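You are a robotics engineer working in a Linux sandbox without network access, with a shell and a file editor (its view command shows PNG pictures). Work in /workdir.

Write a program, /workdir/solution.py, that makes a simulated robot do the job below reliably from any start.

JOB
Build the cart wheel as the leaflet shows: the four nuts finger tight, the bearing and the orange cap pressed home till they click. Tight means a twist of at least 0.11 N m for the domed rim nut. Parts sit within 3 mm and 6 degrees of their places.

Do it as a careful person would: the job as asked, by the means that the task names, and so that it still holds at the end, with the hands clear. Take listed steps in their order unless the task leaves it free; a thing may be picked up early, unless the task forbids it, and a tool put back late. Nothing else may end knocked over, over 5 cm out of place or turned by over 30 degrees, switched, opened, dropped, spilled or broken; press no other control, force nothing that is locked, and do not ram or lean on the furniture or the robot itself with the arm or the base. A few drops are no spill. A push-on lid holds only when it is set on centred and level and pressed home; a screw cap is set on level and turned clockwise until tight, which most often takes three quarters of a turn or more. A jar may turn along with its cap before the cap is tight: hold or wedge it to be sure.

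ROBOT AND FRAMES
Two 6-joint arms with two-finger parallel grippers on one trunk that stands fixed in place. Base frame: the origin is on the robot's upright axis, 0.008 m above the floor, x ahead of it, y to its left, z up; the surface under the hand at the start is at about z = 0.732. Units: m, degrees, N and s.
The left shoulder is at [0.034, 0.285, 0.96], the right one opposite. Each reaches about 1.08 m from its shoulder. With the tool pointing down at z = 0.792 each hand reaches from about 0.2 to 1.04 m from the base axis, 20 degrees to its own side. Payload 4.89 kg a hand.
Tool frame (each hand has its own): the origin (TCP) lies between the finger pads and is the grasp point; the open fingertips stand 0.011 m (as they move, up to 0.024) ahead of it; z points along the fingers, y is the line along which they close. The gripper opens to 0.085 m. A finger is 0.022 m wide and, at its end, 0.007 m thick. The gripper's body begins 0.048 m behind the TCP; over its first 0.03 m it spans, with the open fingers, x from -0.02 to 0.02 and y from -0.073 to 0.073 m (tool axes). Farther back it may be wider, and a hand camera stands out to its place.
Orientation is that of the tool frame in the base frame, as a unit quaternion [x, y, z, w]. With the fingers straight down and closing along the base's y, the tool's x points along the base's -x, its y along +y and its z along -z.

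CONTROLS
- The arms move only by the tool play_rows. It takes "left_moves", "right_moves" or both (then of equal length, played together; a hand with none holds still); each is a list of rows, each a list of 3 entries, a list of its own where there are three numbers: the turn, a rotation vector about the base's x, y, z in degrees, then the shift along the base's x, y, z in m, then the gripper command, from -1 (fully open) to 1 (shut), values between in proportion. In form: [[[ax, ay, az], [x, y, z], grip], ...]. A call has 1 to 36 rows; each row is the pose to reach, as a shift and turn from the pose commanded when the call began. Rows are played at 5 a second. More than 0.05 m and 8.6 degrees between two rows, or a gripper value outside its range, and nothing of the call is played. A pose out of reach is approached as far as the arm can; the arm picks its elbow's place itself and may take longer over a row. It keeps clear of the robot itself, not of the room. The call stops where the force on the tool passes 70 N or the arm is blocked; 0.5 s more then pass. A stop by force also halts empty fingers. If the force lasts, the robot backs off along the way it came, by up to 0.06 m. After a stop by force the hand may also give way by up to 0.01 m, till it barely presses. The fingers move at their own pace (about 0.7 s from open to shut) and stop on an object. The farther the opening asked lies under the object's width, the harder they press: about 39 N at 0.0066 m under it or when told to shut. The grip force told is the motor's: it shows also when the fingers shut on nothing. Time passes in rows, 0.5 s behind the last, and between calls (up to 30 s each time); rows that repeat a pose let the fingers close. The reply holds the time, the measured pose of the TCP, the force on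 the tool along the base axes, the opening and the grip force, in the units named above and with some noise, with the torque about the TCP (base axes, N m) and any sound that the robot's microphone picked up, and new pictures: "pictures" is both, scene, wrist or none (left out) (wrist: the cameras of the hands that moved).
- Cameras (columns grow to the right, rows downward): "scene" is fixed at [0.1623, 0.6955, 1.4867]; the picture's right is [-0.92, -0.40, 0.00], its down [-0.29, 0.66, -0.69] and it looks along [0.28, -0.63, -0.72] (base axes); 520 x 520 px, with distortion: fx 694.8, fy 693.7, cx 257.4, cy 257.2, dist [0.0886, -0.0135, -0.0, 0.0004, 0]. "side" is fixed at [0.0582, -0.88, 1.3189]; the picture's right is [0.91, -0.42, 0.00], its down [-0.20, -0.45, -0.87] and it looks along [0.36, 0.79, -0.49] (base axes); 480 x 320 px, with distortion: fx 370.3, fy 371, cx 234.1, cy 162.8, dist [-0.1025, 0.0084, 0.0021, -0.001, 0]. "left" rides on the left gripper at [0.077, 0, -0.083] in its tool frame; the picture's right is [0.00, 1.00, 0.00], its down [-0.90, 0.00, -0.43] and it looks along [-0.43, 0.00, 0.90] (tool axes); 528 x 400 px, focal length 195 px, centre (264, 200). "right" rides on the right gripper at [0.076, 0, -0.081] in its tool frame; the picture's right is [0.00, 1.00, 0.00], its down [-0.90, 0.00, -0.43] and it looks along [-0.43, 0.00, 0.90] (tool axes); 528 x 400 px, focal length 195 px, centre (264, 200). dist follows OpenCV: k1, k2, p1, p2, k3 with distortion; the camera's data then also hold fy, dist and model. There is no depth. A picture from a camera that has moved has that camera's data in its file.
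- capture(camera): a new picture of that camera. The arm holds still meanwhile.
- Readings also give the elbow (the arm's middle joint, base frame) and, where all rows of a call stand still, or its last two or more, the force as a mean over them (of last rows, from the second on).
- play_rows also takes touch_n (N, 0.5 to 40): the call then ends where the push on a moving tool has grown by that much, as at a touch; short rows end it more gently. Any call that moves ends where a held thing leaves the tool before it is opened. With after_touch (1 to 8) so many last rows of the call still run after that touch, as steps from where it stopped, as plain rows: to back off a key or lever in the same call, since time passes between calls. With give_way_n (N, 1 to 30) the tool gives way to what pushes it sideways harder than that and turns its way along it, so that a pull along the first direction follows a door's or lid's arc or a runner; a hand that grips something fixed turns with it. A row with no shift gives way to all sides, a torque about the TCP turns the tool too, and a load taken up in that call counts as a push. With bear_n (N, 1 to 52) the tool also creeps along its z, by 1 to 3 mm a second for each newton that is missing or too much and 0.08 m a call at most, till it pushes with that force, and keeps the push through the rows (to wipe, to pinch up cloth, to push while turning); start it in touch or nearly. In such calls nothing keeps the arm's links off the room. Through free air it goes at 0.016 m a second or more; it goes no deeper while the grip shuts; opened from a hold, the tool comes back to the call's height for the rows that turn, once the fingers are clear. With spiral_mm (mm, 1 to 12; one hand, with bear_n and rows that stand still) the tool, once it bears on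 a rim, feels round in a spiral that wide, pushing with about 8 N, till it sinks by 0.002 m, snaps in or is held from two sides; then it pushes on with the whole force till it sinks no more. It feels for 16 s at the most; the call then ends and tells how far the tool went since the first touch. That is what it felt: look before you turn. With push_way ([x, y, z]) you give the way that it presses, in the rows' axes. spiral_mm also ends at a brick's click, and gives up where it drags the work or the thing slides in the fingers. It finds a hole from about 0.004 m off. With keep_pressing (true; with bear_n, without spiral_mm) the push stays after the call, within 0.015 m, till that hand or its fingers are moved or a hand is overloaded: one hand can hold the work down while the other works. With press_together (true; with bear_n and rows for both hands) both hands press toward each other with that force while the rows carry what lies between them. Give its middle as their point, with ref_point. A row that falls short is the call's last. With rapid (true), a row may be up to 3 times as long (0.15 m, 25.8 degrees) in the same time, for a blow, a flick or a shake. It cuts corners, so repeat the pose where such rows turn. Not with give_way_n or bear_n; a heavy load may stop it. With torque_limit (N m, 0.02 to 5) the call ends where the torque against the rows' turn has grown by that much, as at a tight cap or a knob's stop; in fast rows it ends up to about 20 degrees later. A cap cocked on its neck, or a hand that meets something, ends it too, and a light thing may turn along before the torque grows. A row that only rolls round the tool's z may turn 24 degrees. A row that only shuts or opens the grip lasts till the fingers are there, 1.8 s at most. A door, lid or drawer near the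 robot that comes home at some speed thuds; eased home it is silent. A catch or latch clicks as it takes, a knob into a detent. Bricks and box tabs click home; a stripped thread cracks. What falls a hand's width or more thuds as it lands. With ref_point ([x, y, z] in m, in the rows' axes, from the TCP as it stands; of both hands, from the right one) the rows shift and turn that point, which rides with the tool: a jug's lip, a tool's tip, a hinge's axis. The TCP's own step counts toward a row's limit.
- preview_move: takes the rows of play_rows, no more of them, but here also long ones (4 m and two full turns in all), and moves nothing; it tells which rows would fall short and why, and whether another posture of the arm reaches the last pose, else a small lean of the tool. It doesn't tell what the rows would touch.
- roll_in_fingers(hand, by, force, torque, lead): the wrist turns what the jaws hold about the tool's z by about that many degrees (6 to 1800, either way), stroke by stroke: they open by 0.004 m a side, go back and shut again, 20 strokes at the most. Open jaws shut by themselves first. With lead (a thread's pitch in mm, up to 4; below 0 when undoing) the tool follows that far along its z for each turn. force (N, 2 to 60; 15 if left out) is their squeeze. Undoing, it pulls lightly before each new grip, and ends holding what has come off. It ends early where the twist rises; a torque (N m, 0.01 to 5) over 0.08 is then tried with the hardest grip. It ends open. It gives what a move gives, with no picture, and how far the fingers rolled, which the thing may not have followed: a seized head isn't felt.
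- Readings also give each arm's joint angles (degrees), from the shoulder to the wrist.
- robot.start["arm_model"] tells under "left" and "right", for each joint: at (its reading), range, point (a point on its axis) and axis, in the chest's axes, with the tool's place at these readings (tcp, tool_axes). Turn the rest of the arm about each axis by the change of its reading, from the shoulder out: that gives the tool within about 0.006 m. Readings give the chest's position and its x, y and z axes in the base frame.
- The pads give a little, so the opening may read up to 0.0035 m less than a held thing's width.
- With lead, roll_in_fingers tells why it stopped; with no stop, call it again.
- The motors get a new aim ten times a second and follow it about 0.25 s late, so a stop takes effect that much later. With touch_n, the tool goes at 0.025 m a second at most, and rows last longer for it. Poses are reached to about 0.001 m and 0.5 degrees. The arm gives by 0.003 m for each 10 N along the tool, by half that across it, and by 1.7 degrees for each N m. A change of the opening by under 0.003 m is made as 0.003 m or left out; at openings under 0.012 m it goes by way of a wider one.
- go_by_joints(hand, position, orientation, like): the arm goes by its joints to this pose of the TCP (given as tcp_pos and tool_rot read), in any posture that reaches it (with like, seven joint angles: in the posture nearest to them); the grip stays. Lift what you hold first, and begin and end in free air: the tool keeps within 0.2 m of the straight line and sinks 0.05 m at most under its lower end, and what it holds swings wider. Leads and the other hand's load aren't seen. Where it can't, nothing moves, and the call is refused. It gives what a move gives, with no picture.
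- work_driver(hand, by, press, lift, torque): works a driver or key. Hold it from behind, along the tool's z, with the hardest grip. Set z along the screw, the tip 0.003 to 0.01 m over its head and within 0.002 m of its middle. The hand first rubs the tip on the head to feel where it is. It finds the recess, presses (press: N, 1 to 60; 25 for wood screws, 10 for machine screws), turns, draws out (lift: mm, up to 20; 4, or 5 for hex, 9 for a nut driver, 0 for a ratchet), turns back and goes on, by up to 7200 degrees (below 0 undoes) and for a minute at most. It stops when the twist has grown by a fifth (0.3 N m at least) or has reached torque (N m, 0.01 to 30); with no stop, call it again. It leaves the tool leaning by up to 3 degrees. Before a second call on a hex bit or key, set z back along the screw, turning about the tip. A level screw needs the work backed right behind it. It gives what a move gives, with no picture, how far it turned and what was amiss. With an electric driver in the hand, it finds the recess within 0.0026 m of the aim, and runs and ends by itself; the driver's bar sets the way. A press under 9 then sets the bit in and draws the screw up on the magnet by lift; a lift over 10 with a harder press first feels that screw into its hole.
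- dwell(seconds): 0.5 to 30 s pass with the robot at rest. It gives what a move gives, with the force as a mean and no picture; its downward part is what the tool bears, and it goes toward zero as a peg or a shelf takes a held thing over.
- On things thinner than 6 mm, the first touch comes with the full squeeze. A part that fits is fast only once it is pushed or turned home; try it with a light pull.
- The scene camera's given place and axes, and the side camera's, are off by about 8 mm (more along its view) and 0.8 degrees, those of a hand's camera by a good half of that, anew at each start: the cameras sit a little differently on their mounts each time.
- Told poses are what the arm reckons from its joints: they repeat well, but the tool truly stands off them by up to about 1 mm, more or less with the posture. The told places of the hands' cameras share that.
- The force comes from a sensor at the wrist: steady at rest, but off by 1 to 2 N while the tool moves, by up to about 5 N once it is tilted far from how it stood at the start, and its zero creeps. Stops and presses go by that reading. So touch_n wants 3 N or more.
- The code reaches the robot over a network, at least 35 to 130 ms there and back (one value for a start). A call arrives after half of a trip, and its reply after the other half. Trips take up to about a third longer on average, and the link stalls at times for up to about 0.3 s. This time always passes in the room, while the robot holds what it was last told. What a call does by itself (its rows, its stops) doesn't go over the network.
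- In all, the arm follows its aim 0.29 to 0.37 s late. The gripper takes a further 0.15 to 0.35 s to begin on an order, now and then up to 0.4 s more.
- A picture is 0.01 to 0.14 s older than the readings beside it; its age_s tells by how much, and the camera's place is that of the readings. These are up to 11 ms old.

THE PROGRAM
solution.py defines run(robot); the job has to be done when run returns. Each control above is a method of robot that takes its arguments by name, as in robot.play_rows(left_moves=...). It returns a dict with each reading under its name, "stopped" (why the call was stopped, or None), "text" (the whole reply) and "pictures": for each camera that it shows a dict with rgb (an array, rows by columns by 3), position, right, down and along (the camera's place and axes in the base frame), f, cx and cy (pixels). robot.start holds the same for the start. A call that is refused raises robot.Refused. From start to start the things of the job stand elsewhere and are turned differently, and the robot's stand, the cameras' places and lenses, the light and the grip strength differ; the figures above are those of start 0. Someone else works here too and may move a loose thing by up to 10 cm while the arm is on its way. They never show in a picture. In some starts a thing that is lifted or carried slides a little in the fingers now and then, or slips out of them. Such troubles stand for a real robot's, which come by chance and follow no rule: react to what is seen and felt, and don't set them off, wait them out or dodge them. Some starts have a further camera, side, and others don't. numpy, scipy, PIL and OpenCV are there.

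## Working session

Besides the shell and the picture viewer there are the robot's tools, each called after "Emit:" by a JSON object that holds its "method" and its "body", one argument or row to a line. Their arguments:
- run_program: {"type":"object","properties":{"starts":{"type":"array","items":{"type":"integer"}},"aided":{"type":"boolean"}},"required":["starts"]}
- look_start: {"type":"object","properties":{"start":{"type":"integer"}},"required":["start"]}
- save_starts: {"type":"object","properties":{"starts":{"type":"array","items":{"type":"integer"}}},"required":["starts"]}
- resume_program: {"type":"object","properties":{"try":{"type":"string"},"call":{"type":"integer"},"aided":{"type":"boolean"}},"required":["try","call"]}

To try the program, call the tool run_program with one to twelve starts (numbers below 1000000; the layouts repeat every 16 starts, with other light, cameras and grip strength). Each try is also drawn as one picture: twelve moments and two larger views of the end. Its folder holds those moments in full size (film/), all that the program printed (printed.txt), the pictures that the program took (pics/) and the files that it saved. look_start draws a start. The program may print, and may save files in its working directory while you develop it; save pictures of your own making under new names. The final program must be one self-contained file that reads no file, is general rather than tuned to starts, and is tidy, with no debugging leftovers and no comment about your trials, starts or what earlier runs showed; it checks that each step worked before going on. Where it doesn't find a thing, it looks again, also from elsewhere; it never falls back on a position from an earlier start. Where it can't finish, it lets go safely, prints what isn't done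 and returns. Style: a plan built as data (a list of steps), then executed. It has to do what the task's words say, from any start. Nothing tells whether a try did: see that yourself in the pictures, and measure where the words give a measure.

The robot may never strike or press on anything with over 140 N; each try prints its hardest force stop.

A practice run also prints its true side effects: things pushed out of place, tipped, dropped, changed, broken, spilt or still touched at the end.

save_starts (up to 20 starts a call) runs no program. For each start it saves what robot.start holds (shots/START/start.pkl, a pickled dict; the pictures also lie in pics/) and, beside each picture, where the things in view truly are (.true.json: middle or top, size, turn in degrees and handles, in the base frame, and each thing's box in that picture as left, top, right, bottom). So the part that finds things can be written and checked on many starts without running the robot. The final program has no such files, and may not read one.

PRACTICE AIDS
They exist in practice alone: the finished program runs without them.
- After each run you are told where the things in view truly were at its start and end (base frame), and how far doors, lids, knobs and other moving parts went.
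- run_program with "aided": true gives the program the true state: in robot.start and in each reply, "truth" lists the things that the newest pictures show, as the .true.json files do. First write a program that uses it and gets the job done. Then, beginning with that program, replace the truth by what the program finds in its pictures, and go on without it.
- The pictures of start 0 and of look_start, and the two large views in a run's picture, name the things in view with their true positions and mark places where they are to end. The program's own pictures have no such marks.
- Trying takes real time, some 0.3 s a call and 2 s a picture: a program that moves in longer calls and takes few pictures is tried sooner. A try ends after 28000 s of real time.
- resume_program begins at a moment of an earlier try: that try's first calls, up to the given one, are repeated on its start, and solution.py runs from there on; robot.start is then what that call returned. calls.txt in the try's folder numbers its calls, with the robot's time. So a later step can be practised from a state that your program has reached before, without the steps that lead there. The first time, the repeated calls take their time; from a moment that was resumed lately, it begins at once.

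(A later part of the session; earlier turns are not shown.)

Emit:
{"method": "run_program", "body": {
  "starts": [97,99,100,101,102,104,105,106,108,109,110,111],
  "aided": true
}}

```text
start 97: the program ran to its end; ended at 100 s after 64 calls; force stops 0; side effects: none; picture: runs/013_start97/film.png
truly, at the start (base frame, m): flat-free tyre middle [0.527, 0.362, 0.774], turned 14.0 degrees; rim face plate middle [0.603, -0.207, 0.755], turned -64.0 degrees; bearing spacer tube middle [0.434, -0.446, 0.746], turned 8.0 degrees; rim washer middle [0.38, 0.122, 0.758], turned -84.0 degrees; rim washer middle [0.386, 0.061, 0.758], turned -84.0 degrees; rim washer middle [0.392, -0.001, 0.758], turned -84.0 degrees; rim washer middle [0.398, -0.063, 0.758], turned -84.0 degrees; wheel bearing middle [0.665, -0.395, 0.749], turned 7.0 degrees; hub dust cap middle [0.512, -0.458, 0.742], turned 66.0 degrees; domed rim nut middle [0.377, -0.324, 0.742], turned 100.0 degrees; domed rim nut middle [0.401, -0.218, 0.754], turned 78.0 degrees; domed rim nut middle [0.453, -0.098, 0.754], turned -13.0 degrees; domed rim nut middle [0.41, -0.373, 0.754], turned 138.0 degrees; wheel rim middle [0.518, 0.03, 0.786], turned -84.0 degrees; cart wheel kit board middle [0.518, 0.03, 0.752], turned -84.0 degrees; cart wheel leaflet middle [0.825, 0.156, 0.869], turned -83.0 degrees
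truly, at the end (base frame, m): flat-free tyre middle [0.527, 0.362, 0.774], turned 14.0 degrees; rim face plate middle [0.603, -0.207, 0.755], turned -64.0 degrees; bearing spacer tube middle [0.434, -0.446, 0.746], turned 8.0 degrees; rim washer middle [0.38, 0.122, 0.758], turned -84.0 degrees; rim washer middle [0.386, 0.061, 0.758], turned -84.0 degrees; rim washer middle [0.392, -0.001, 0.758], turned -84.0 degrees; rim washer middle [0.398, -0.063, 0.758], turned -84.0 degrees; wheel bearing middle [0.665, -0.395, 0.749], turned 7.0 degrees; hub dust cap middle [0.512, -0.458, 0.742], turned 66.0 degrees; domed rim nut middle [0.377, -0.324, 0.742], turned 100.0 degrees; domed rim nut middle [0.401, -0.218, 0.754], turned 78.0 degrees; domed rim nut middle [0.453, -0.098, 0.754], turned -13.0 degrees; domed rim nut middle [0.41, -0.373, 0.754], turned 138.0 degrees; folded work t-shirt middle [0.621, -0.245, 0.54], turned -83.0 degrees; wheel rim middle [0.518, 0.03, 0.786], turned -84.0 degrees; cart wheel kit board middle [0.518, 0.03, 0.752], turned -84.0 degrees

start 99: the program ran to its end; ended at 106 s after 64 calls; force stops 0; side effects: none; picture: runs/013_start99/film.png
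truly, at the start (base frame, m): flat-free tyre middle [0.718, 0.361, 0.776], turned -125.0 degrees; rim face plate middle [0.843, -0.207, 0.757], turned -64.0 degrees; bearing spacer tube middle [0.896, -0.357, 0.771], turned 171.0 degrees; rim washer middle [0.619, 0.123, 0.76], turned -84.0 degrees; rim washer middle [0.625, 0.061, 0.76], turned -84.0 degrees; rim washer middle [0.632, 0.0, 0.76], turned -84.0 degrees; rim washer middle [0.638, -0.062, 0.76], turned -84.0 degrees; wheel bearing middle [0.926, -0.442, 0.744], turned -141.0 degrees; hub dust cap middle [0.719, -0.486, 0.744], turned 11.0 degrees; domed rim nut middle [0.589, -0.112, 0.744], turned -145.0 degrees; domed rim nut middle [0.858, -0.439, 0.744], turned -41.0 degrees; domed rim nut middle [0.699, -0.089, 0.756], turned -173.0 degrees; domed rim nut middle [0.674, -0.368, 0.756], turned -83.0 degrees; wheel rim middle [0.757, 0.031, 0.788], turned -84.0 degrees; cart wheel kit board middle [0.757, 0.031, 0.754], turned -84.0 degrees
truly, at the end (base frame, m): flat-free tyre middle [0.718, 0.361, 0.776], turned -125.0 degrees; rim face plate middle [0.843, -0.207, 0.757], turned -64.0 degrees; bearing spacer tube middle [0.896, -0.357, 0.771], turned 171.0 degrees; rim washer middle [0.619, 0.123, 0.76], turned -84.0 degrees; rim washer middle [0.625, 0.061, 0.76], turned -84.0 degrees; rim washer middle [0.632, 0.0, 0.76], turned -84.0 degrees; rim washer middle [0.638, -0.062, 0.76], turned -84.0 degrees; wheel bearing middle [0.926, -0.442, 0.744], turned -141.0 degrees; hub dust cap middle [0.812, -0.519, 0.744], turned 7.0 degrees; domed rim nut middle [0.589, -0.112, 0.744], turned -145.0 degrees; domed rim nut middle [0.858, -0.439, 0.744], turned -41.0 degrees; domed rim nut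 middle [0.699, -0.089, 0.756], turned -173.0 degrees; domed rim nut middle [0.674, -0.368, 0.756], turned -83.0 degrees; wheel rim middle [0.757, 0.031, 0.788], turned -84.0 degrees

start 100: the program ran to its end; ended at 100 s after 64 calls; force stops 0; side effects: none; picture: runs/013_start100/film.png
truly, at the start (base frame, m): flat-free tyre middle [0.553, 0.12, 0.773], turned 71.0 degrees; rim face plate middle [0.5, -0.388, 0.754], turned -77.0 degrees; bearing spacer tube middle [0.519, -0.607, 0.745], turned -4.0 degrees; rim washer middle [0.354, -0.018, 0.757], turned -97.0 degrees; rim washer middle [0.346, -0.079, 0.757], turned -97.0 degrees; rim washer middle [0.339, -0.141, 0.757], turned -97.0 degrees; rim washer middle [0.331, -0.202, 0.757], turned -97.0 degrees; wheel bearing middle [0.394, -0.568, 0.748], turned 93.0 degrees; hub dust cap middle [0.266, -0.49, 0.753], turned -130.0 degrees; domed rim nut middle [0.308, -0.261, 0.753], turned 87.0 degrees; domed rim nut middle [0.506, -0.536, 0.753], turned 126.0 degrees; domed rim nut middle [0.358, -0.247, 0.753], turned 100.0 degrees; domed rim nut middle [0.346, -0.415, 0.753], turned -137.0 degrees; wheel rim middle [0.468, -0.137, 0.785], turned -97.0 degrees; cart wheel kit board middle [0.468, -0.137, 0.751], turned -97.0 degrees
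truly, at the end (base frame, m): flat-free tyre middle [0.553, 0.12, 0.773], turned 71.0 degrees; rim face plate middle [0.5, -0.388, 0.754], turned -77.0 degrees; bearing spacer tube middle [0.519, -0.607, 0.745], turned -4.0 degrees; rim washer middle [0.354, -0.018, 0.757], turned -97.0 degrees; rim washer middle [0.346, -0.079, 0.757], turned -97.0 degrees; rim washer middle [0.339, -0.141, 0.757], turned -97.0 degrees; rim washer middle [0.331, -0.202, 0.757], turned -97.0 degrees; wheel bearing middle [0.394, -0.568, 0.748], turned 93.0 degrees; hub dust cap middle [0.266, -0.49, 0.753], turned -130.0 degrees; domed rim nut middle [0.308, -0.261, 0.753], turned 87.0 degrees; domed rim nut middle [0.506, -0.536, 0.753], turned 126.0 degrees; domed rim nut middle [0.358, -0.247, 0.753], turned 100.0 degrees; domed rim nut middle [0.346, -0.415, 0.753], turned -137.0 degrees; wheel rim middle [0.468, -0.137, 0.785], turned -97.0 degrees; cart wheel kit board middle [0.468, -0.137, 0.751], turned -97.0 degrees; cart wheel leaflet middle [0.792, -0.233, 0.867], turned -101.0 degrees

start 101: the program ran to its end; ended at 100 s after 64 calls; force stops 0; side effects: none; picture: runs/013_start101/film.png
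truly, at the start (base frame, m): flat-free tyre middle [0.453, 0.375, 0.781], turned 133.0 degrees; rim face plate middle [0.503, -0.206, 0.762], turned -72.0 degrees; bearing spacer tube middle [0.33, -0.264, 0.776], turned -105.0 degrees; rim washer middle [0.327, 0.151, 0.765], turned -92.0 degrees; rim washer middle [0.325, 0.089, 0.765], turned -92.0 degrees; rim washer middle [0.322, 0.027, 0.765], turned -92.0 degrees; rim washer middle [0.32, -0.035, 0.765], turned -92.0 degrees; wheel bearing middle [0.564, -0.386, 0.761], turned 156.0 degrees; hub dust cap middle [0.468, -0.458, 0.749], turned -4.0 degrees; domed rim nut middle [0.372, -0.108, 0.761], turned 156.0 degrees; domed rim nut middle [0.383, -0.431, 0.749], turned -46.0 degrees; domed rim nut middle [0.279, 0.121, 0.749], turned -170.0 degrees; domed rim nut middle [0.33, -0.203, 0.761], turned -107.0 degrees; wheel rim middle [0.451, 0.041, 0.793], turned -92.0 degrees; cart wheel leaflet middle [0.799, -0.021, 0.876], turned -108.0 degrees; cart wheel kit board middle [0.451, 0.041, 0.759], turned -92.0 degrees
truly, at the end (base frame, m): flat-free tyre middle [0.453, 0.375, 0.781], turned 133.0 degrees; rim face plate middle [0.503, -0.206, 0.762], turned -72.0 degrees; bearing spacer tube middle [0.33, -0.264, 0.776], turned -105.0 degrees; rim washer middle [0.327, 0.151, 0.765], turned -92.0 degrees; rim washer middle [0.325, 0.089, 0.765], turned -92.0 degrees; rim washer middle [0.322, 0.027, 0.765], turned -92.0 degrees; rim washer middle [0.32, -0.035, 0.765], turned -92.0 degrees; wheel bearing middle [0.564, -0.386, 0.761], turned 156.0 degrees; hub dust cap middle [0.468, -0.458, 0.749], turned -4.0 degrees; domed rim nut middle [0.372, -0.108, 0.761], turned 156.0 degrees; domed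 rim nut middle [0.383, -0.431, 0.749], turned -46.0 degrees; domed rim nut middle [0.279, 0.121, 0.749], turned -170.0 degrees; domed rim nut middle [0.33, -0.203, 0.761], turned -107.0 degrees; wheel rim middle [0.451, 0.041, 0.793], turned -92.0 degrees; cart wheel kit board middle [0.451, 0.041, 0.759], turned -92.0 degrees; cart wheel leaflet middle [0.799, -0.021, 0.876], turned -108.0 degrees

start 102: the program ran to its end; ended at 98 s after 64 calls; force stops 0; side effects: none; picture: runs/013_start102/film.png
truly, at the start (base frame, m): flat-free tyre middle [0.535, 0.349, 0.782], turned 33.0 degrees; rim face plate middle [0.542, -0.257, 0.762], turned -99.0 degrees; bearing spacer tube middle [0.351, -0.239, 0.777], turned 88.0 degrees; rim washer middle [0.378, 0.158, 0.765], turned -96.0 degrees; rim washer middle [0.372, 0.096, 0.765], turned -96.0 degrees; rim washer middle [0.365, 0.034, 0.765], turned -96.0 degrees; rim washer middle [0.359, -0.027, 0.765], turned -96.0 degrees; wheel bearing middle [0.402, -0.457, 0.75], turned -162.0 degrees; hub dust cap middle [0.543, -0.399, 0.759], turned -112.0 degrees; domed rim nut middle [0.33, 0.136, 0.75], turned -158.0 degrees; domed rim nut middle [0.369, -0.278, 0.762], turned 39.0 degrees; domed rim nut middle [0.298, -0.167, 0.75], turned -178.0 degrees; domed rim nut middle [0.33, -0.307, 0.762], turned -147.0 degrees; wheel rim middle [0.495, 0.04, 0.793], turned -96.0 degrees; cart wheel leaflet middle [0.8, -0.094, 0.876], turned -88.0 degrees; cart wheel kit board middle [0.495, 0.04, 0.759], turned -96.0 degrees
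truly, at the end (base frame, m): flat-free tyre middle [0.535, 0.349, 0.782], turned 33.0 degrees; rim face plate middle [0.542, -0.257, 0.762], turned -99.0 degrees; bearing spacer tube middle [0.351, -0.239, 0.777], turned 88.0 degrees; rim washer middle [0.378, 0.158, 0.765], turned -96.0 degrees; rim washer middle [0.372, 0.096, 0.765], turned -96.0 degrees; rim washer middle [0.365, 0.034, 0.765], turned -96.0 degrees; rim washer middle [0.359, -0.027, 0.765], turned -96.0 degrees; wheel bearing middle [0.402, -0.457, 0.75], turned -162.0 degrees; hub dust cap middle [0.543, -0.399, 0.759], turned -112.0 degrees; domed rim nut middle [0.33, 0.136, 0.75], turned -158.0 degrees; domed rim nut middle [0.369, -0.278, 0.762], turned 39.0 degrees; domed rim nut middle [0.298, -0.167, 0.75], turned -178.0 degrees; domed rim nut middle [0.33, -0.307, 0.762], turned -147.0 degrees; cart wheel leaflet middle [0.8, -0.094, 0.876], turned -88.0 degrees; wheel rim middle [0.495, 0.04, 0.793], turned -96.0 degrees; cart wheel kit board middle [0.495, 0.04, 0.759], turned -96.0 degrees

start 104: the program ran to its end; ended at 95 s after 64 calls; force stops 0; side effects: none; picture: runs/013_start104/film.png
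truly, at the start (base frame, m): flat-free tyre middle [0.435, 0.259, 0.768], turned -167.0 degrees; rim face plate middle [0.582, -0.255, 0.749], turned -68.0 degrees; bearing spacer tube middle [0.508, -0.394, 0.763], turned -76.0 degrees; rim washer middle [0.377, 0.087, 0.752], turned -88.0 degrees; rim washer middle [0.379, 0.025, 0.752], turned -88.0 degrees; rim washer middle [0.382, -0.037, 0.752], turned -88.0 degrees; rim washer middle [0.385, -0.099, 0.752], turned -88.0 degrees; wheel bearing middle [0.57, -0.477, 0.737], turned -158.0 degrees; hub dust cap middle [0.364, -0.312, 0.748], turned -38.0 degrees; domed rim nut middle [0.325, -0.116, 0.737], turned -118.0 degrees; domed rim nut middle [0.374, -0.371, 0.749], turned 46.0 degrees; domed rim nut middle [0.514, -0.12, 0.749], turned -136.0 degrees; domed rim nut middle [0.421, -0.462, 0.737], turned -87.0 degrees; wheel rim middle [0.509, -0.012, 0.78], turned -88.0 degrees; cart wheel leaflet middle [0.865, 0.0, 0.863], turned -79.0 degrees; cart wheel kit board middle [0.509, -0.012, 0.746], turned -88.0 degrees
truly, at the end (base frame, m): flat-free tyre middle [0.435, 0.259, 0.768], turned -167.0 degrees; rim face plate middle [0.582, -0.255, 0.749], turned -68.0 degrees; bearing spacer tube middle [0.508, -0.394, 0.763], turned -76.0 degrees; rim washer middle [0.377, 0.087, 0.752], turned -88.0 degrees; rim washer middle [0.379, 0.025, 0.752], turned -88.0 degrees; rim washer middle [0.382, -0.037, 0.752], turned -88.0 degrees; rim washer middle [0.385, -0.099, 0.752], turned -88.0 degrees; wheel bearing middle [0.57, -0.477, 0.737], turned -158.0 degrees; hub dust cap middle [0.364, -0.312, 0.748], turned -38.0 degrees; domed rim nut middle [0.325, -0.116, 0.737], turned -118.0 degrees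; domed rim nut middle [0.374, -0.371, 0.749], turned 46.0 degrees; domed rim nut middle [0.514, -0.12, 0.749], turned -136.0 degrees; domed rim nut middle [0.421, -0.462, 0.737], turned -87.0 degrees; wheel rim middle [0.509, -0.012, 0.78], turned -88.0 degrees; cart wheel kit board middle [0.509, -0.012, 0.746], turned -88.0 degrees

start 105: the program ran to its end; ended at 101 s after 64 calls; force stops 0; side effects: none; picture: runs/013_start105/film.png
truly, at the start (base frame, m): flat-free tyre middle [0.463, 0.343, 0.788], turned -66.0 degrees; rim face plate middle [0.599, -0.233, 0.768], turned -66.0 degrees; bearing spacer tube middle [0.689, -0.444, 0.77], turned 76.0 degrees; rim washer middle [0.385, 0.103, 0.771], turned -86.0 degrees; rim washer middle [0.389, 0.041, 0.771], turned -86.0 degrees; rim washer middle [0.393, -0.021, 0.771], turned -86.0 degrees; rim washer middle [0.398, -0.083, 0.771], turned -86.0 degrees; wheel bearing middle [0.599, -0.454, 0.756], turned -94.0 degrees; hub dust cap middle [0.391, -0.256, 0.767], turned 66.0 degrees; domed rim nut middle [0.446, -0.162, 0.768], turned -11.0 degrees; domed rim nut middle [0.449, -0.239, 0.768], turned 78.0 degrees; domed rim nut middle [0.457, -0.108, 0.768], turned -44.0 degrees; domed rim nut middle [0.528, -0.486, 0.756], turned -58.0 degrees; wheel rim middle [0.52, 0.007, 0.799], turned -86.0 degrees; cart wheel kit board middle [0.52, 0.007, 0.765], turned -86.0 degrees; cart wheel leaflet middle [0.811, 0.112, 0.882], turned -88.0 degrees
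truly, at the end (base frame, m): flat-free tyre middle [0.463, 0.343, 0.788], turned -66.0 degrees; rim face plate middle [0.561, -0.317, 0.768], turned -65.0 degrees; bearing spacer tube middle [0.689, -0.444, 0.77], turned 76.0 degrees; rim washer middle [0.385, 0.103, 0.771], turned -86.0 degrees; rim washer middle [0.389, 0.041, 0.771], turned -86.0 degrees; rim washer middle [0.393, -0.021, 0.771], turned -86.0 degrees; rim washer middle [0.398, -0.083, 0.771], turned -86.0 degrees; wheel bearing middle [0.599, -0.454, 0.756], turned -94.0 degrees; hub dust cap middle [0.391, -0.256, 0.767], turned 66.0 degrees; domed rim nut middle [0.446, -0.162, 0.768], turned -11.0 degrees; domed rim nut middle [0.449, -0.239, 0.768], turned 78.0 degrees; domed rim nut middle [0.457, -0.108, 0.768], turned -44.0 degrees; domed rim nut middle [0.528, -0.486, 0.756], turned -58.0 degrees; wheel rim middle [0.52, 0.007, 0.799], turned -86.0 degrees; cart wheel kit board middle [0.52, 0.007, 0.765], turned -86.0 degrees

start 106: the program ran to its end; ended at 96 s after 64 calls; force stops 0; side effects: none; picture: runs/013_start106/film.png
truly, at the start (base frame, m): flat-free tyre middle [0.516, 0.29, 0.779], turned -17.0 degrees; rim face plate middle [0.526, -0.277, 0.76], turned -72.0 degrees; bearing spacer tube middle [0.518, -0.44, 0.774], turned 36.0 degrees; rim washer middle [0.352, 0.081, 0.763], turned -92.0 degrees; rim washer middle [0.349, 0.019, 0.763], turned -92.0 degrees; rim washer middle [0.346, -0.043, 0.763], turned -92.0 degrees; rim washer middle [0.344, -0.105, 0.763], turned -92.0 degrees; wheel bearing middle [0.317, -0.281, 0.759], turned -166.0 degrees; hub dust cap middle [0.652, -0.519, 0.747], turned 177.0 degrees; domed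 rim nut middle [0.366, -0.173, 0.759], turned 110.0 degrees; domed rim nut middle [0.303, -0.435, 0.759], turned 53.0 degrees; domed rim nut middle [0.323, -0.162, 0.759], turned -54.0 degrees; domed rim nut middle [0.319, -0.339, 0.759], turned 124.0 degrees; wheel rim middle [0.475, -0.029, 0.791], turned -92.0 degrees; cart wheel kit board middle [0.475, -0.029, 0.757], turned -92.0 degrees; cart wheel leaflet middle [0.823, -0.092, 0.874], turned -110.0 degrees
truly, at the end (base frame, m): flat-free tyre middle [0.516, 0.29, 0.779], turned -17.0 degrees; rim face plate middle [0.526, -0.277, 0.76], turned -72.0 degrees; bearing spacer tube middle [0.518, -0.44, 0.774], turned 36.0 degrees; rim washer middle [0.352, 0.081, 0.763], turned -92.0 degrees; rim washer middle [0.349, 0.019, 0.763], turned -92.0 degrees; rim washer middle [0.346, -0.043, 0.763], turned -92.0 degrees; rim washer middle [0.344, -0.105, 0.763], turned -92.0 degrees; wheel bearing middle [0.317, -0.281, 0.759], turned -166.0 degrees; hub dust cap middle [0.652, -0.519, 0.747], turned 177.0 degrees; domed rim nut middle [0.366, -0.173, 0.759], turned 110.0 degrees; domed rim nut middle [0.303, -0.435, 0.759], turned 53.0 degrees; domed rim nut middle [0.323, -0.162, 0.759], turned -54.0 degrees; domed rim nut middle [0.319, -0.339, 0.759], turned 124.0 degrees; wheel rim middle [0.475, -0.029, 0.791], turned -92.0 degrees; cart wheel kit board middle [0.475, -0.029, 0.757], turned -92.0 degrees; cart wheel leaflet middle [0.823, -0.092, 0.874], turned -110.0 degrees

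start 108: the program crashed; ended at 6 s after 3 calls; force stops 0; side effects: none; picture: runs/013_start108/film.png
truly, at the start (base frame, m): flat-free tyre middle [0.611, 0.291, 0.784], turned 68.0 degrees; rim face plate middle [0.777, -0.303, 0.764], turned -165.0 degrees; bearing spacer tube middle [0.687, -0.48, 0.767], turned -156.0 degrees; rim washer middle [0.585, 0.065, 0.767], turned -85.0 degrees; rim washer middle [0.59, 0.004, 0.767], turned -85.0 degrees; rim washer middle [0.596, -0.058, 0.767], turned -85.0 degrees; rim washer middle [0.601, -0.12, 0.767], turned -85.0 degrees; wheel bearing middle [0.771, -0.511, 0.752], turned -19.0 degrees; hub dust cap middle [0.611, -0.368, 0.763], turned -84.0 degrees; domed rim nut middle [0.567, -0.231, 0.752], turned -34.0 degrees; domed rim nut middle [0.908, -0.472, 0.752], turned -75.0 degrees; domed rim nut middle [0.642, -0.219, 0.764], turned -39.0 degrees; domed rim nut middle [0.612, -0.288, 0.764], turned 75.0 degrees
truly, at the end (base frame, m): flat-free tyre middle [0.611, 0.291, 0.784], turned 68.0 degrees; rim face plate middle [0.777, -0.303, 0.764], turned -165.0 degrees; bearing spacer tube middle [0.687, -0.48, 0.767], turned -156.0 degrees; rim washer middle [0.585, 0.065, 0.767], turned -85.0 degrees; rim washer middle [0.59, 0.004, 0.767], turned -85.0 degrees; rim washer middle [0.596, -0.058, 0.767], turned -85.0 degrees; rim washer middle [0.601, -0.12, 0.767], turned -85.0 degrees; wheel bearing middle [0.771, -0.511, 0.752], turned -19.0 degrees; hub dust cap middle [0.611, -0.368, 0.763], turned -84.0 degrees; domed rim nut middle [0.567, -0.231, 0.752], turned -34.0 degrees; domed rim nut middle [0.908, -0.472, 0.752], turned -75.0 degrees; domed rim nut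 middle [0.642, -0.219, 0.764], turned -39.0 degrees; domed rim nut middle [0.612, -0.288, 0.764], turned 75.0 degrees; wheel rim middle [0.722, -0.028, 0.795], turned -85.0 degrees; cart wheel kit board middle [0.722, -0.028, 0.761], turned -85.0 degrees
Traceback (most recent call last):
  File "solution.py", line 78, in run
    t=things(robot.start,'wheel rim')[0]; c=np.array(t['centre']); zb=c[2]-0.038; c[2]=zb; B=rot(Z,t['yaw']+90)
      ~~~~~~~~~~~~~~~~~~~~~~~~~~~~~~~^^^
IndexError: list index out of range

start 109: the program ran to its end; ended at 104 s after 64 calls; force stops 0; side effects: none; picture: runs/013_start109/film.png
truly, at the start (base frame, m): flat-free tyre middle [0.51, 0.383, 0.787], turned 122.0 degrees; rim face plate middle [0.694, -0.138, 0.768], turned 99.0 degrees; bearing spacer tube middle [0.473, -0.247, 0.782], turned 159.0 degrees; rim washer middle [0.455, 0.174, 0.771], turned -83.0 degrees; rim washer middle [0.462, 0.113, 0.771], turned -83.0 degrees; rim washer middle [0.469, 0.051, 0.771], turned -83.0 degrees; rim washer middle [0.476, -0.01, 0.771], turned -83.0 degrees; wheel bearing middle [0.78, -0.304, 0.768], turned -9.0 degrees; hub dust cap middle [0.681, -0.407, 0.755], turned -40.0 degrees; domed rim nut middle [0.466, -0.288, 0.756], turned 139.0 degrees; domed rim nut middle [0.595, -0.406, 0.756], turned -53.0 degrees; domed rim nut middle [0.495, -0.067, 0.768], turned -64.0 degrees; domed rim nut middle [0.548, -0.249, 0.768], turned -102.0 degrees; wheel rim middle [0.594, 0.085, 0.799], turned -83.0 degrees; cart wheel kit board middle [0.594, 0.085, 0.765], turned -83.0 degrees
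truly, at the end (base frame, m): flat-free tyre middle [0.51, 0.383, 0.787], turned 122.0 degrees; rim face plate middle [0.694, -0.138, 0.768], turned 99.0 degrees; bearing spacer tube middle [0.473, -0.247, 0.782], turned 159.0 degrees; rim washer middle [0.455, 0.174, 0.771], turned -83.0 degrees; rim washer middle [0.462, 0.113, 0.771], turned -83.0 degrees; rim washer middle [0.469, 0.051, 0.771], turned -83.0 degrees; rim washer middle [0.476, -0.01, 0.771], turned -83.0 degrees; wheel bearing middle [0.78, -0.304, 0.768], turned -9.0 degrees; hub dust cap middle [0.681, -0.407, 0.755], turned -40.0 degrees; domed rim nut middle [0.466, -0.288, 0.756], turned 139.0 degrees; domed rim nut middle [0.595, -0.406, 0.756], turned -53.0 degrees; domed rim nut middle [0.495, -0.067, 0.768], turned -64.0 degrees; domed rim nut middle [0.548, -0.249, 0.768], turned -102.0 degrees; wheel rim middle [0.594, 0.085, 0.799], turned -83.0 degrees; cart wheel kit board middle [0.594, 0.085, 0.765], turned -83.0 degrees; folded work t-shirt middle [0.702, -0.189, 0.553], turned -82.0 degrees

start 110: the program ran to its end; ended at 98 s after 64 calls; force stops 0; side effects: none; picture: runs/013_start110/film.png
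truly, at the start (base frame, m): flat-free tyre middle [0.496, 0.259, 0.774], turned 14.0 degrees; rim face plate middle [0.672, -0.257, 0.755], turned -64.0 degrees; bearing spacer tube middle [0.552, -0.489, 0.757], turned 169.0 degrees; rim washer middle [0.444, 0.069, 0.758], turned -84.0 degrees; rim washer middle [0.451, 0.008, 0.758], turned -84.0 degrees; rim washer middle [0.458, -0.054, 0.758], turned -84.0 degrees; rim washer middle [0.465, -0.115, 0.758], turned -84.0 degrees; wheel bearing middle [0.647, -0.413, 0.754], turned -94.0 degrees; hub dust cap middle [0.519, -0.281, 0.754], turned 104.0 degrees; domed rim nut middle [0.527, -0.164, 0.754], turned 125.0 degrees; domed rim nut middle [0.541, -0.34, 0.754], turned 105.0 degrees; domed rim nut middle [0.483, -0.233, 0.756], turned -58.0 degrees; domed rim nut middle [0.466, -0.398, 0.754], turned -33.0 degrees; wheel rim middle [0.583, -0.021, 0.786], turned -84.0 degrees; cart wheel kit board middle [0.583, -0.021, 0.752], turned -84.0 degrees; cart wheel leaflet middle [0.903, 0.054, 0.869], turned -73.0 degrees
truly, at the end (base frame, m): flat-free tyre middle [0.496, 0.259, 0.774], turned 14.0 degrees; rim face plate middle [0.672, -0.257, 0.755], turned -64.0 degrees; bearing spacer tube middle [0.552, -0.489, 0.757], turned 169.0 degrees; rim washer middle [0.444, 0.069, 0.758], turned -84.0 degrees; rim washer middle [0.451, 0.008, 0.758], turned -84.0 degrees; rim washer middle [0.458, -0.054, 0.758], turned -84.0 degrees; rim washer middle [0.465, -0.115, 0.758], turned -84.0 degrees; wheel bearing middle [0.647, -0.413, 0.754], turned -94.0 degrees; hub dust cap middle [0.519, -0.281, 0.754], turned 104.0 degrees; domed rim nut middle [0.527, -0.164, 0.754], turned 125.0 degrees;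 domed rim nut middle [0.541, -0.34, 0.754], turned 105.0 degrees; domed rim nut middle [0.483, -0.233, 0.756], turned -58.0 degrees; domed rim nut middle [0.466, -0.398, 0.754], turned -33.0 degrees; wheel rim middle [0.583, -0.021, 0.786], turned -84.0 degrees; cart wheel kit board middle [0.583, -0.021, 0.752], turned -84.0 degrees; folded work t-shirt middle [0.69, -0.294, 0.54], turned -82.0 degrees

start 111: the program ran to its end; ended at 95 s after 64 calls; force stops 0; side effects: none; picture: runs/013_start111/film.png
truly, at the start (base frame, m): flat-free tyre middle [0.369, 0.373, 0.774], turned -85.0 degrees; rim face plate middle [0.526, -0.158, 0.755], turned -67.0 degrees; bearing spacer tube middle [0.317, -0.286, 0.769], turned -160.0 degrees; rim washer middle [0.315, 0.18, 0.758], turned -87.0 degrees; rim washer middle [0.319, 0.119, 0.758], turned -87.0 degrees; rim washer middle [0.323, 0.057, 0.758], turned -87.0 degrees; rim washer middle [0.327, -0.005, 0.758], turned -87.0 degrees; wheel bearing middle [0.637, -0.372, 0.743], turned 71.0 degrees; hub dust cap middle [0.386, -0.326, 0.754], turned -21.0 degrees; domed rim nut middle [0.385, -0.065, 0.755], turned 74.0 degrees; domed rim nut middle [0.367, -0.235, 0.755], turned -120.0 degrees; domed rim nut middle [0.305, -0.129, 0.755], turned 152.0 degrees; domed rim nut middle [0.439, -0.343, 0.755], turned -6.0 degrees; wheel rim middle [0.449, 0.083, 0.786], turned -87.0 degrees; cart wheel kit board middle [0.449, 0.083, 0.752], turned -87.0 degrees; cart wheel leaflet middle [0.81, 0.065, 0.869], turned -96.0 degrees
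truly, at the end (base frame, m): flat-free tyre middle [0.369, 0.373, 0.774], turned -85.0 degrees; rim face plate middle [0.526, -0.158, 0.755], turned -67.0 degrees; bearing spacer tube middle [0.317, -0.286, 0.769], turned -160.0 degrees; rim washer middle [0.315, 0.18, 0.758], turned -87.0 degrees; rim washer middle [0.319, 0.119, 0.758], turned -87.0 degrees; rim washer middle [0.323, 0.057, 0.758], turned -87.0 degrees; rim washer middle [0.327, -0.005, 0.758], turned -87.0 degrees; wheel bearing middle [0.637, -0.372, 0.743], turned 71.0 degrees; hub dust cap middle [0.386, -0.326, 0.754], turned -21.0 degrees; domed rim nut middle [0.385, -0.065, 0.755], turned 74.0 degrees; domed rim nut middle [0.367, -0.235, 0.755], turned -120.0 degrees; domed rim nut middle [0.305, -0.129, 0.755], turned 152.0 degrees; domed rim nut middle [0.439, -0.343, 0.755], turned -6.0 degrees; wheel rim middle [0.449, 0.083, 0.786], turned -87.0 degrees; cart wheel kit board middle [0.449, 0.083, 0.752], turned -87.0 degrees
```

```bash
cd /workdir; ls; ls dev; ls -ld --time-style=full-iso runs/013*; cat dev/base.py; cat dev/vis.py; cat dev/mont.py
```

```text
dev
pics
runs
shots
solution.py
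start0
v
base.py
mont.py
vis.py
drwxr-xr-x 4 agent agent 4096 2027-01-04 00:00:05.285165663 +0000 runs/013_start100
drwxr-xr-x 4 agent agent 4096 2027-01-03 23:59:45.021164808 +0000 runs/013_start101
drwxr-xr-x 4 agent agent 4096 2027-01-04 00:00:02.425165542 +0000 runs/013_start102
drwxr-xr-x 4 agent agent 4096 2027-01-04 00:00:00.693165469 +0000 runs/013_start104
drwxr-xr-x 4 agent agent 4096 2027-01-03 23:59:48.337164948 +0000 runs/013_start105
drwxr-xr-x 4 agent agent 4096 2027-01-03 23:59:44.041164767 +0000 runs/013_start106
drwxr-xr-x 4 agent agent 4096 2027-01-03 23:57:56.825160245 +0000 runs/013_start108
drwxr-xr-x 4 agent agent 4096 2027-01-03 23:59:27.309164061 +0000 runs/013_start109
drwxr-xr-x 4 agent agent 4096 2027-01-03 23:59:47.009164892 +0000 runs/013_start110
drwxr-xr-x 4 agent agent 4096 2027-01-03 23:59:19.345163725 +0000 runs/013_start111
drwxr-xr-x 4 agent agent 4096 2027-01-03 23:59:23.409163897 +0000 runs/013_start97
drwxr-xr-x 4 agent agent 4096 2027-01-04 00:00:05.537165674 +0000 runs/013_start99
import pickle, time
import numpy as np, cv2
from scipy.spatial.transform import Rotation as Rot
np.set_printoptions(precision=4, suppress=True, linewidth=160)
DOWN = np.array([[-1.,0,0],[0,1,0],[0,0,-1]])
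def rot(axis, deg):
    a=np.asarray(axis,float); return Rot.from_rotvec(a/np.linalg.norm(a)*np.radians(deg)).as_matrix()
X,Y,Z=np.eye(3)
def grip_of(w): return float(np.clip(1-2*w/0.085,-1,1))
def wrap(a,p=360): return (a+p/2)%p-p/2
def tip(w): return 0.011+np.sqrt(0.0575**2-(w/2-0.0055)**2)-0.044
class Arm:
    def __init__(s, robot, hand):
        s.robot=robot; s.hand=hand; s.read(robot.start); s.cp=s.p.copy(); s.cR=s.R.copy()
        s.g=grip_of(s.w) if s.gf<5 else 1.0
        s.base=np.array([0.06,0.42 if hand=='left' else -0.42,0.96])
    def read(s,r):
        h=s.hand; s.r=r
        s.p=np.array(r[h+'_tcp_pos']); s.R=Rot.from_quat(r[h+'_tool_rot']).as_matrix()
        s.F=np.array(r[h+'_wrist_force']); s.T=np.array(r[h+'_wrist_torque']); s.w=r[h+'_grip_width']; s.gf=r[h+'_grasp_force']; s.q=r[h+'_joint angles']
        return r
    def az(s,p,R):
        d=(p-0.242*R[:,2]-s.base)[:2]; return np.degrees(np.arctan2(d[1],d[0])+np.sign(s.base[1])*np.arcsin(0.134/np.linalg.norm(d)))
    def split(s,p,R):
        ax=np.cross(-Z,R[:,2]); n=np.linalg.norm(ax); v=ax/max(n,1e-9)*np.arctan2(n,-R[2,2])
        M=Rot.from_rotvec(-v).as_matrix()@R@DOWN; a=s.az(p,R)
        return v,a+wrap(np.degrees(np.arctan2(M[1,0],M[0,0]))-a)
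    def rows(s,p,R,g,step=0.04,astep=8,hold=0):
        d=p-s.cp; v0,y0=s.split(s.cp,s.cR); v1,y1=s.split(p,R)
        n=max(1,int(np.ceil(max(np.linalg.norm(d)/step,(np.degrees(np.linalg.norm(v1-v0))+abs(y1-y0))/astep))))
        rows=[]
        for k in np.arange(1,n+1)/n:
            M=Rot.from_rotvec(v0+(v1-v0)*k).as_matrix()@rot(Z,y0+(y1-y0)*k)@DOWN
            rows.append([np.degrees(Rot.from_matrix(M@s.cR.T).as_rotvec()).tolist(),(d*k).tolist(),g])
        return rows+[rows[-1]]*hold
    def sync(s): s.cp=s.p.copy(); s.cR=s.R.copy()
    def go(s,p=None,R=None,w=None,step=0.04,astep=8,hold=0,**kw):
        p=s.cp.copy() if p is None else np.array(p,float); R=s.cR if R is None else R
        if w is not None: s.g=grip_of(w)
        rows=s.rows(p,R,s.g,step,astep,hold)
        if len(rows)>36:
            s.go(s.cp+rows[29][1],Rot.from_rotvec(np.radians(rows[29][0])).as_matrix()@s.cR,None,step,astep,**kw)
            return s.r if s.r['stopped'] else s.go(p,R,None,step,astep,hold,**kw)
        r=s.read(s.robot.play_rows(**{s.hand+'_moves':rows},**kw))
        open('log.txt','a').write(f"{r['t']} {s.hand} n={len(rows)} d={(p-s.cp)*1000} err={((s.p-p)*1000).round(1)} dR={np.degrees(Rot.from_matrix(s.R@R.T).as_rotvec()).round(1)} F={s.F} w={s.w} {kw} {r['stopped']}\n")
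        if r['stopped'] or 'bear_n' in kw or 'give_way_n' in kw: s.sync()
        else: s.cp=p; s.cR=R
        if 'out of reach' in r['text']: brief(s,'REACH'); s.sync()
        return r
    def over(s,p,R=None,z=0.88,w=None):
        s.go([s.cp[0],s.cp[1],max(z,s.cp[2])]); s.go([p[0],p[1],z],R,w); s.go(p,hold=1,step=0.03)
    def pic(s,name,cam=None):
        cam=cam or s.hand
        r=s.robot.capture(camera=cam)
        pickle.dump(r,open(name+'.pkl','wb'))
        return r
def things(r,name):
    return [x for x in r['truth'] if name in x['name']]
def brief(A,tag):
    extra=[l[:330] for l in A.r['text'].split('\n') if not l.startswith(('left_','right_','chest','t:')) and 'joints allow' not in l and 'so far' not in l]
    extra=[l[:40] if 'changed by as much' in l else l for l in extra]
    print(tag,'t',A.r['t'],'p',A.p,'F',A.F,'T',A.T,'w',A.w,'gf',A.gf,extra)
def tr(r,name):
    for t in things(r,name): print('   TRUE',t['name'],t['centre'],'yaw',t['yaw'],'tilt',t['tilt'],t['foot_top_z'])
def near(r,name,p):
    t=min(things(r,name),key=lambda t:np.linalg.norm(np.array(t['centre'])-p),default=None)
    return t and {k:t[k] for k in ('centre','yaw','tilt','foot_top_z')}
import pickle, numpy as np, cv2
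from scipy.spatial.transform import Rotation as Rot
from scipy.optimize import least_squares
np.set_printoptions(precision=4, suppress=True, linewidth=160)
class Shot:
    def __init__(s,p,fix=None):
        s.rgb=p['rgb']; s.f=p['f']; s.c=np.array([p['cx'],p['cy']])-0.5
        s.R0=Rot.from_matrix(np.array([p['right'],p['down'],p['along']]).T).as_matrix(); s.p0=np.array(p['position'],float)
        s.lab=cv2.cvtColor(cv2.GaussianBlur(s.rgb.astype(np.float32)/255,(0,0),0.6),cv2.COLOR_RGB2Lab)*np.float32([1,2,2])
        s.mount(np.zeros(6) if fix is None else fix)
    def mount(s,fix):
        s.p=s.p0+s.R0@fix[:3]; s.R=s.R0@Rot.from_rotvec(fix[3:6]).as_matrix()
    def px(s,P):
        q=(P-s.p)@s.R; return s.c+s.f*q[...,:2]/np.maximum(q[...,2:],1e-3)
    def at(s,uv,z):
        uv=np.asarray(uv,float); d=np.concatenate([(uv-s.c)/s.f,np.ones(uv.shape[:-1]+(1,))],-1)@s.R.T
        return s.p+d*((z-s.p[2])/d[...,2:])
    def ortho(s,c,half,res,im=None):
        g=np.arange(-half,half+res/2,res); P=np.stack(np.broadcast_arrays(c[0]+g[:,None],c[1]+g[None,:],c[2]),-1)
        uv=s.px(P).astype(np.float32); return cv2.remap(s.rgb if im is None else im,uv[...,0],uv[...,1],cv2.INTER_CUBIC)
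    def edges(s,uv,n,k):
        t=np.arange(-k-0.5,k+0.6,0.25); q=(uv[:,None]+n[:,None]*t[None,:,None]).astype(np.float32)
        v=cv2.remap(s.lab,q[...,0],q[...,1],cv2.INTER_CUBIC,borderMode=cv2.BORDER_REPLICATE)
        g=np.linalg.norm(v[:,4:]-v[:,:-4],axis=2); t=t[2:-2]
        i=np.clip(g.argmax(1),1,len(t)-2); a=np.arange(len(i)); l,m,r=g[a,i-1],g[a,i],g[a,i+1]
        ok=(m>=l)&(m>=r)&(m>3)
        return uv+n*(t[i]+0.25*0.5*(l-r)/np.minimum(l-2*m+r,-1e-6)*ok)[:,None],ok,m
def shot(f,fix=None):
    r=pickle.load(open(f,'rb')); return Shot(list(r['pictures'].values())[0],fix)
def ring(c,r,n=120):
    a=np.arange(n)*2*np.pi/n; u=np.stack([np.cos(a),np.sin(a),0*a],1); return np.asarray(c)+r*u,np.stack([-u[:,1],u[:,0],0*a],1)
def fit(shots,model,x,ks=(8,4,2,1.5,1.5),prior=None,verbose=True):
    x=np.array(x,float)
    for k in ks:
        obs=[]
        for s in shots:
            P,T=model(x,s); uv=s.px(P); d=s.px(P+1e-4*T)-uv; d/=np.linalg.norm(d,axis=1,keepdims=True)+1e-12; n=np.stack([d[:,1],-d[:,0]],1)
            e,ok,m=s.edges(uv,n,k); ok&=(uv>3).all(1)&(uv<[524,396]).all(1); obs.append((e,n,ok))
        def res(x): return [((s.px(model(x,s)[0])-e)*n).sum(1)[ok] for s,(e,n,ok) in zip(shots,obs)]
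        sol=least_squares(lambda x:np.concatenate(res(x)+([prior(x)] if prior else [])),x,loss='cauchy',f_scale=k/6,x_scale=0.001); x=sol.x
    if verbose: print('med',[round(float(np.median(abs(r))),2) for r in res(x) if len(r)],'sd',0.3e3*np.sqrt(np.diag(np.linalg.pinv(sol.jac.T@sol.jac))))
    return x
import sys,pickle,numpy as np,cv2
def load(f,cam=None):
    if f.endswith('.png'): return cv2.imread(f)
    r=pickle.load(open(f,'rb')); p=r['pictures'] if 'pictures' in r else {'x':r}; p=p[cam] if cam else list(p.values())[0]
    return np.ascontiguousarray(p['rgb'][...,::-1])
def mont(ims,cols,out,scale=1):
    ims=[cv2.resize(i,None,fx=scale,fy=scale,interpolation=cv2.INTER_CUBIC) for i in ims]
    h=max(i.shape[0] for i in ims); w=max(i.shape[1] for i in ims)
    rows=(len(ims)+cols-1)//cols
    M=np.zeros((rows*h,cols*w,3),np.uint8)
    for k,i in enumerate(ims): M[k//cols*h:k//cols*h+i.shape[0],k%cols*w:k%cols*w+i.shape[1]]=i if i.ndim==3 else i[...,None]
    cv2.imwrite(out,M)
```

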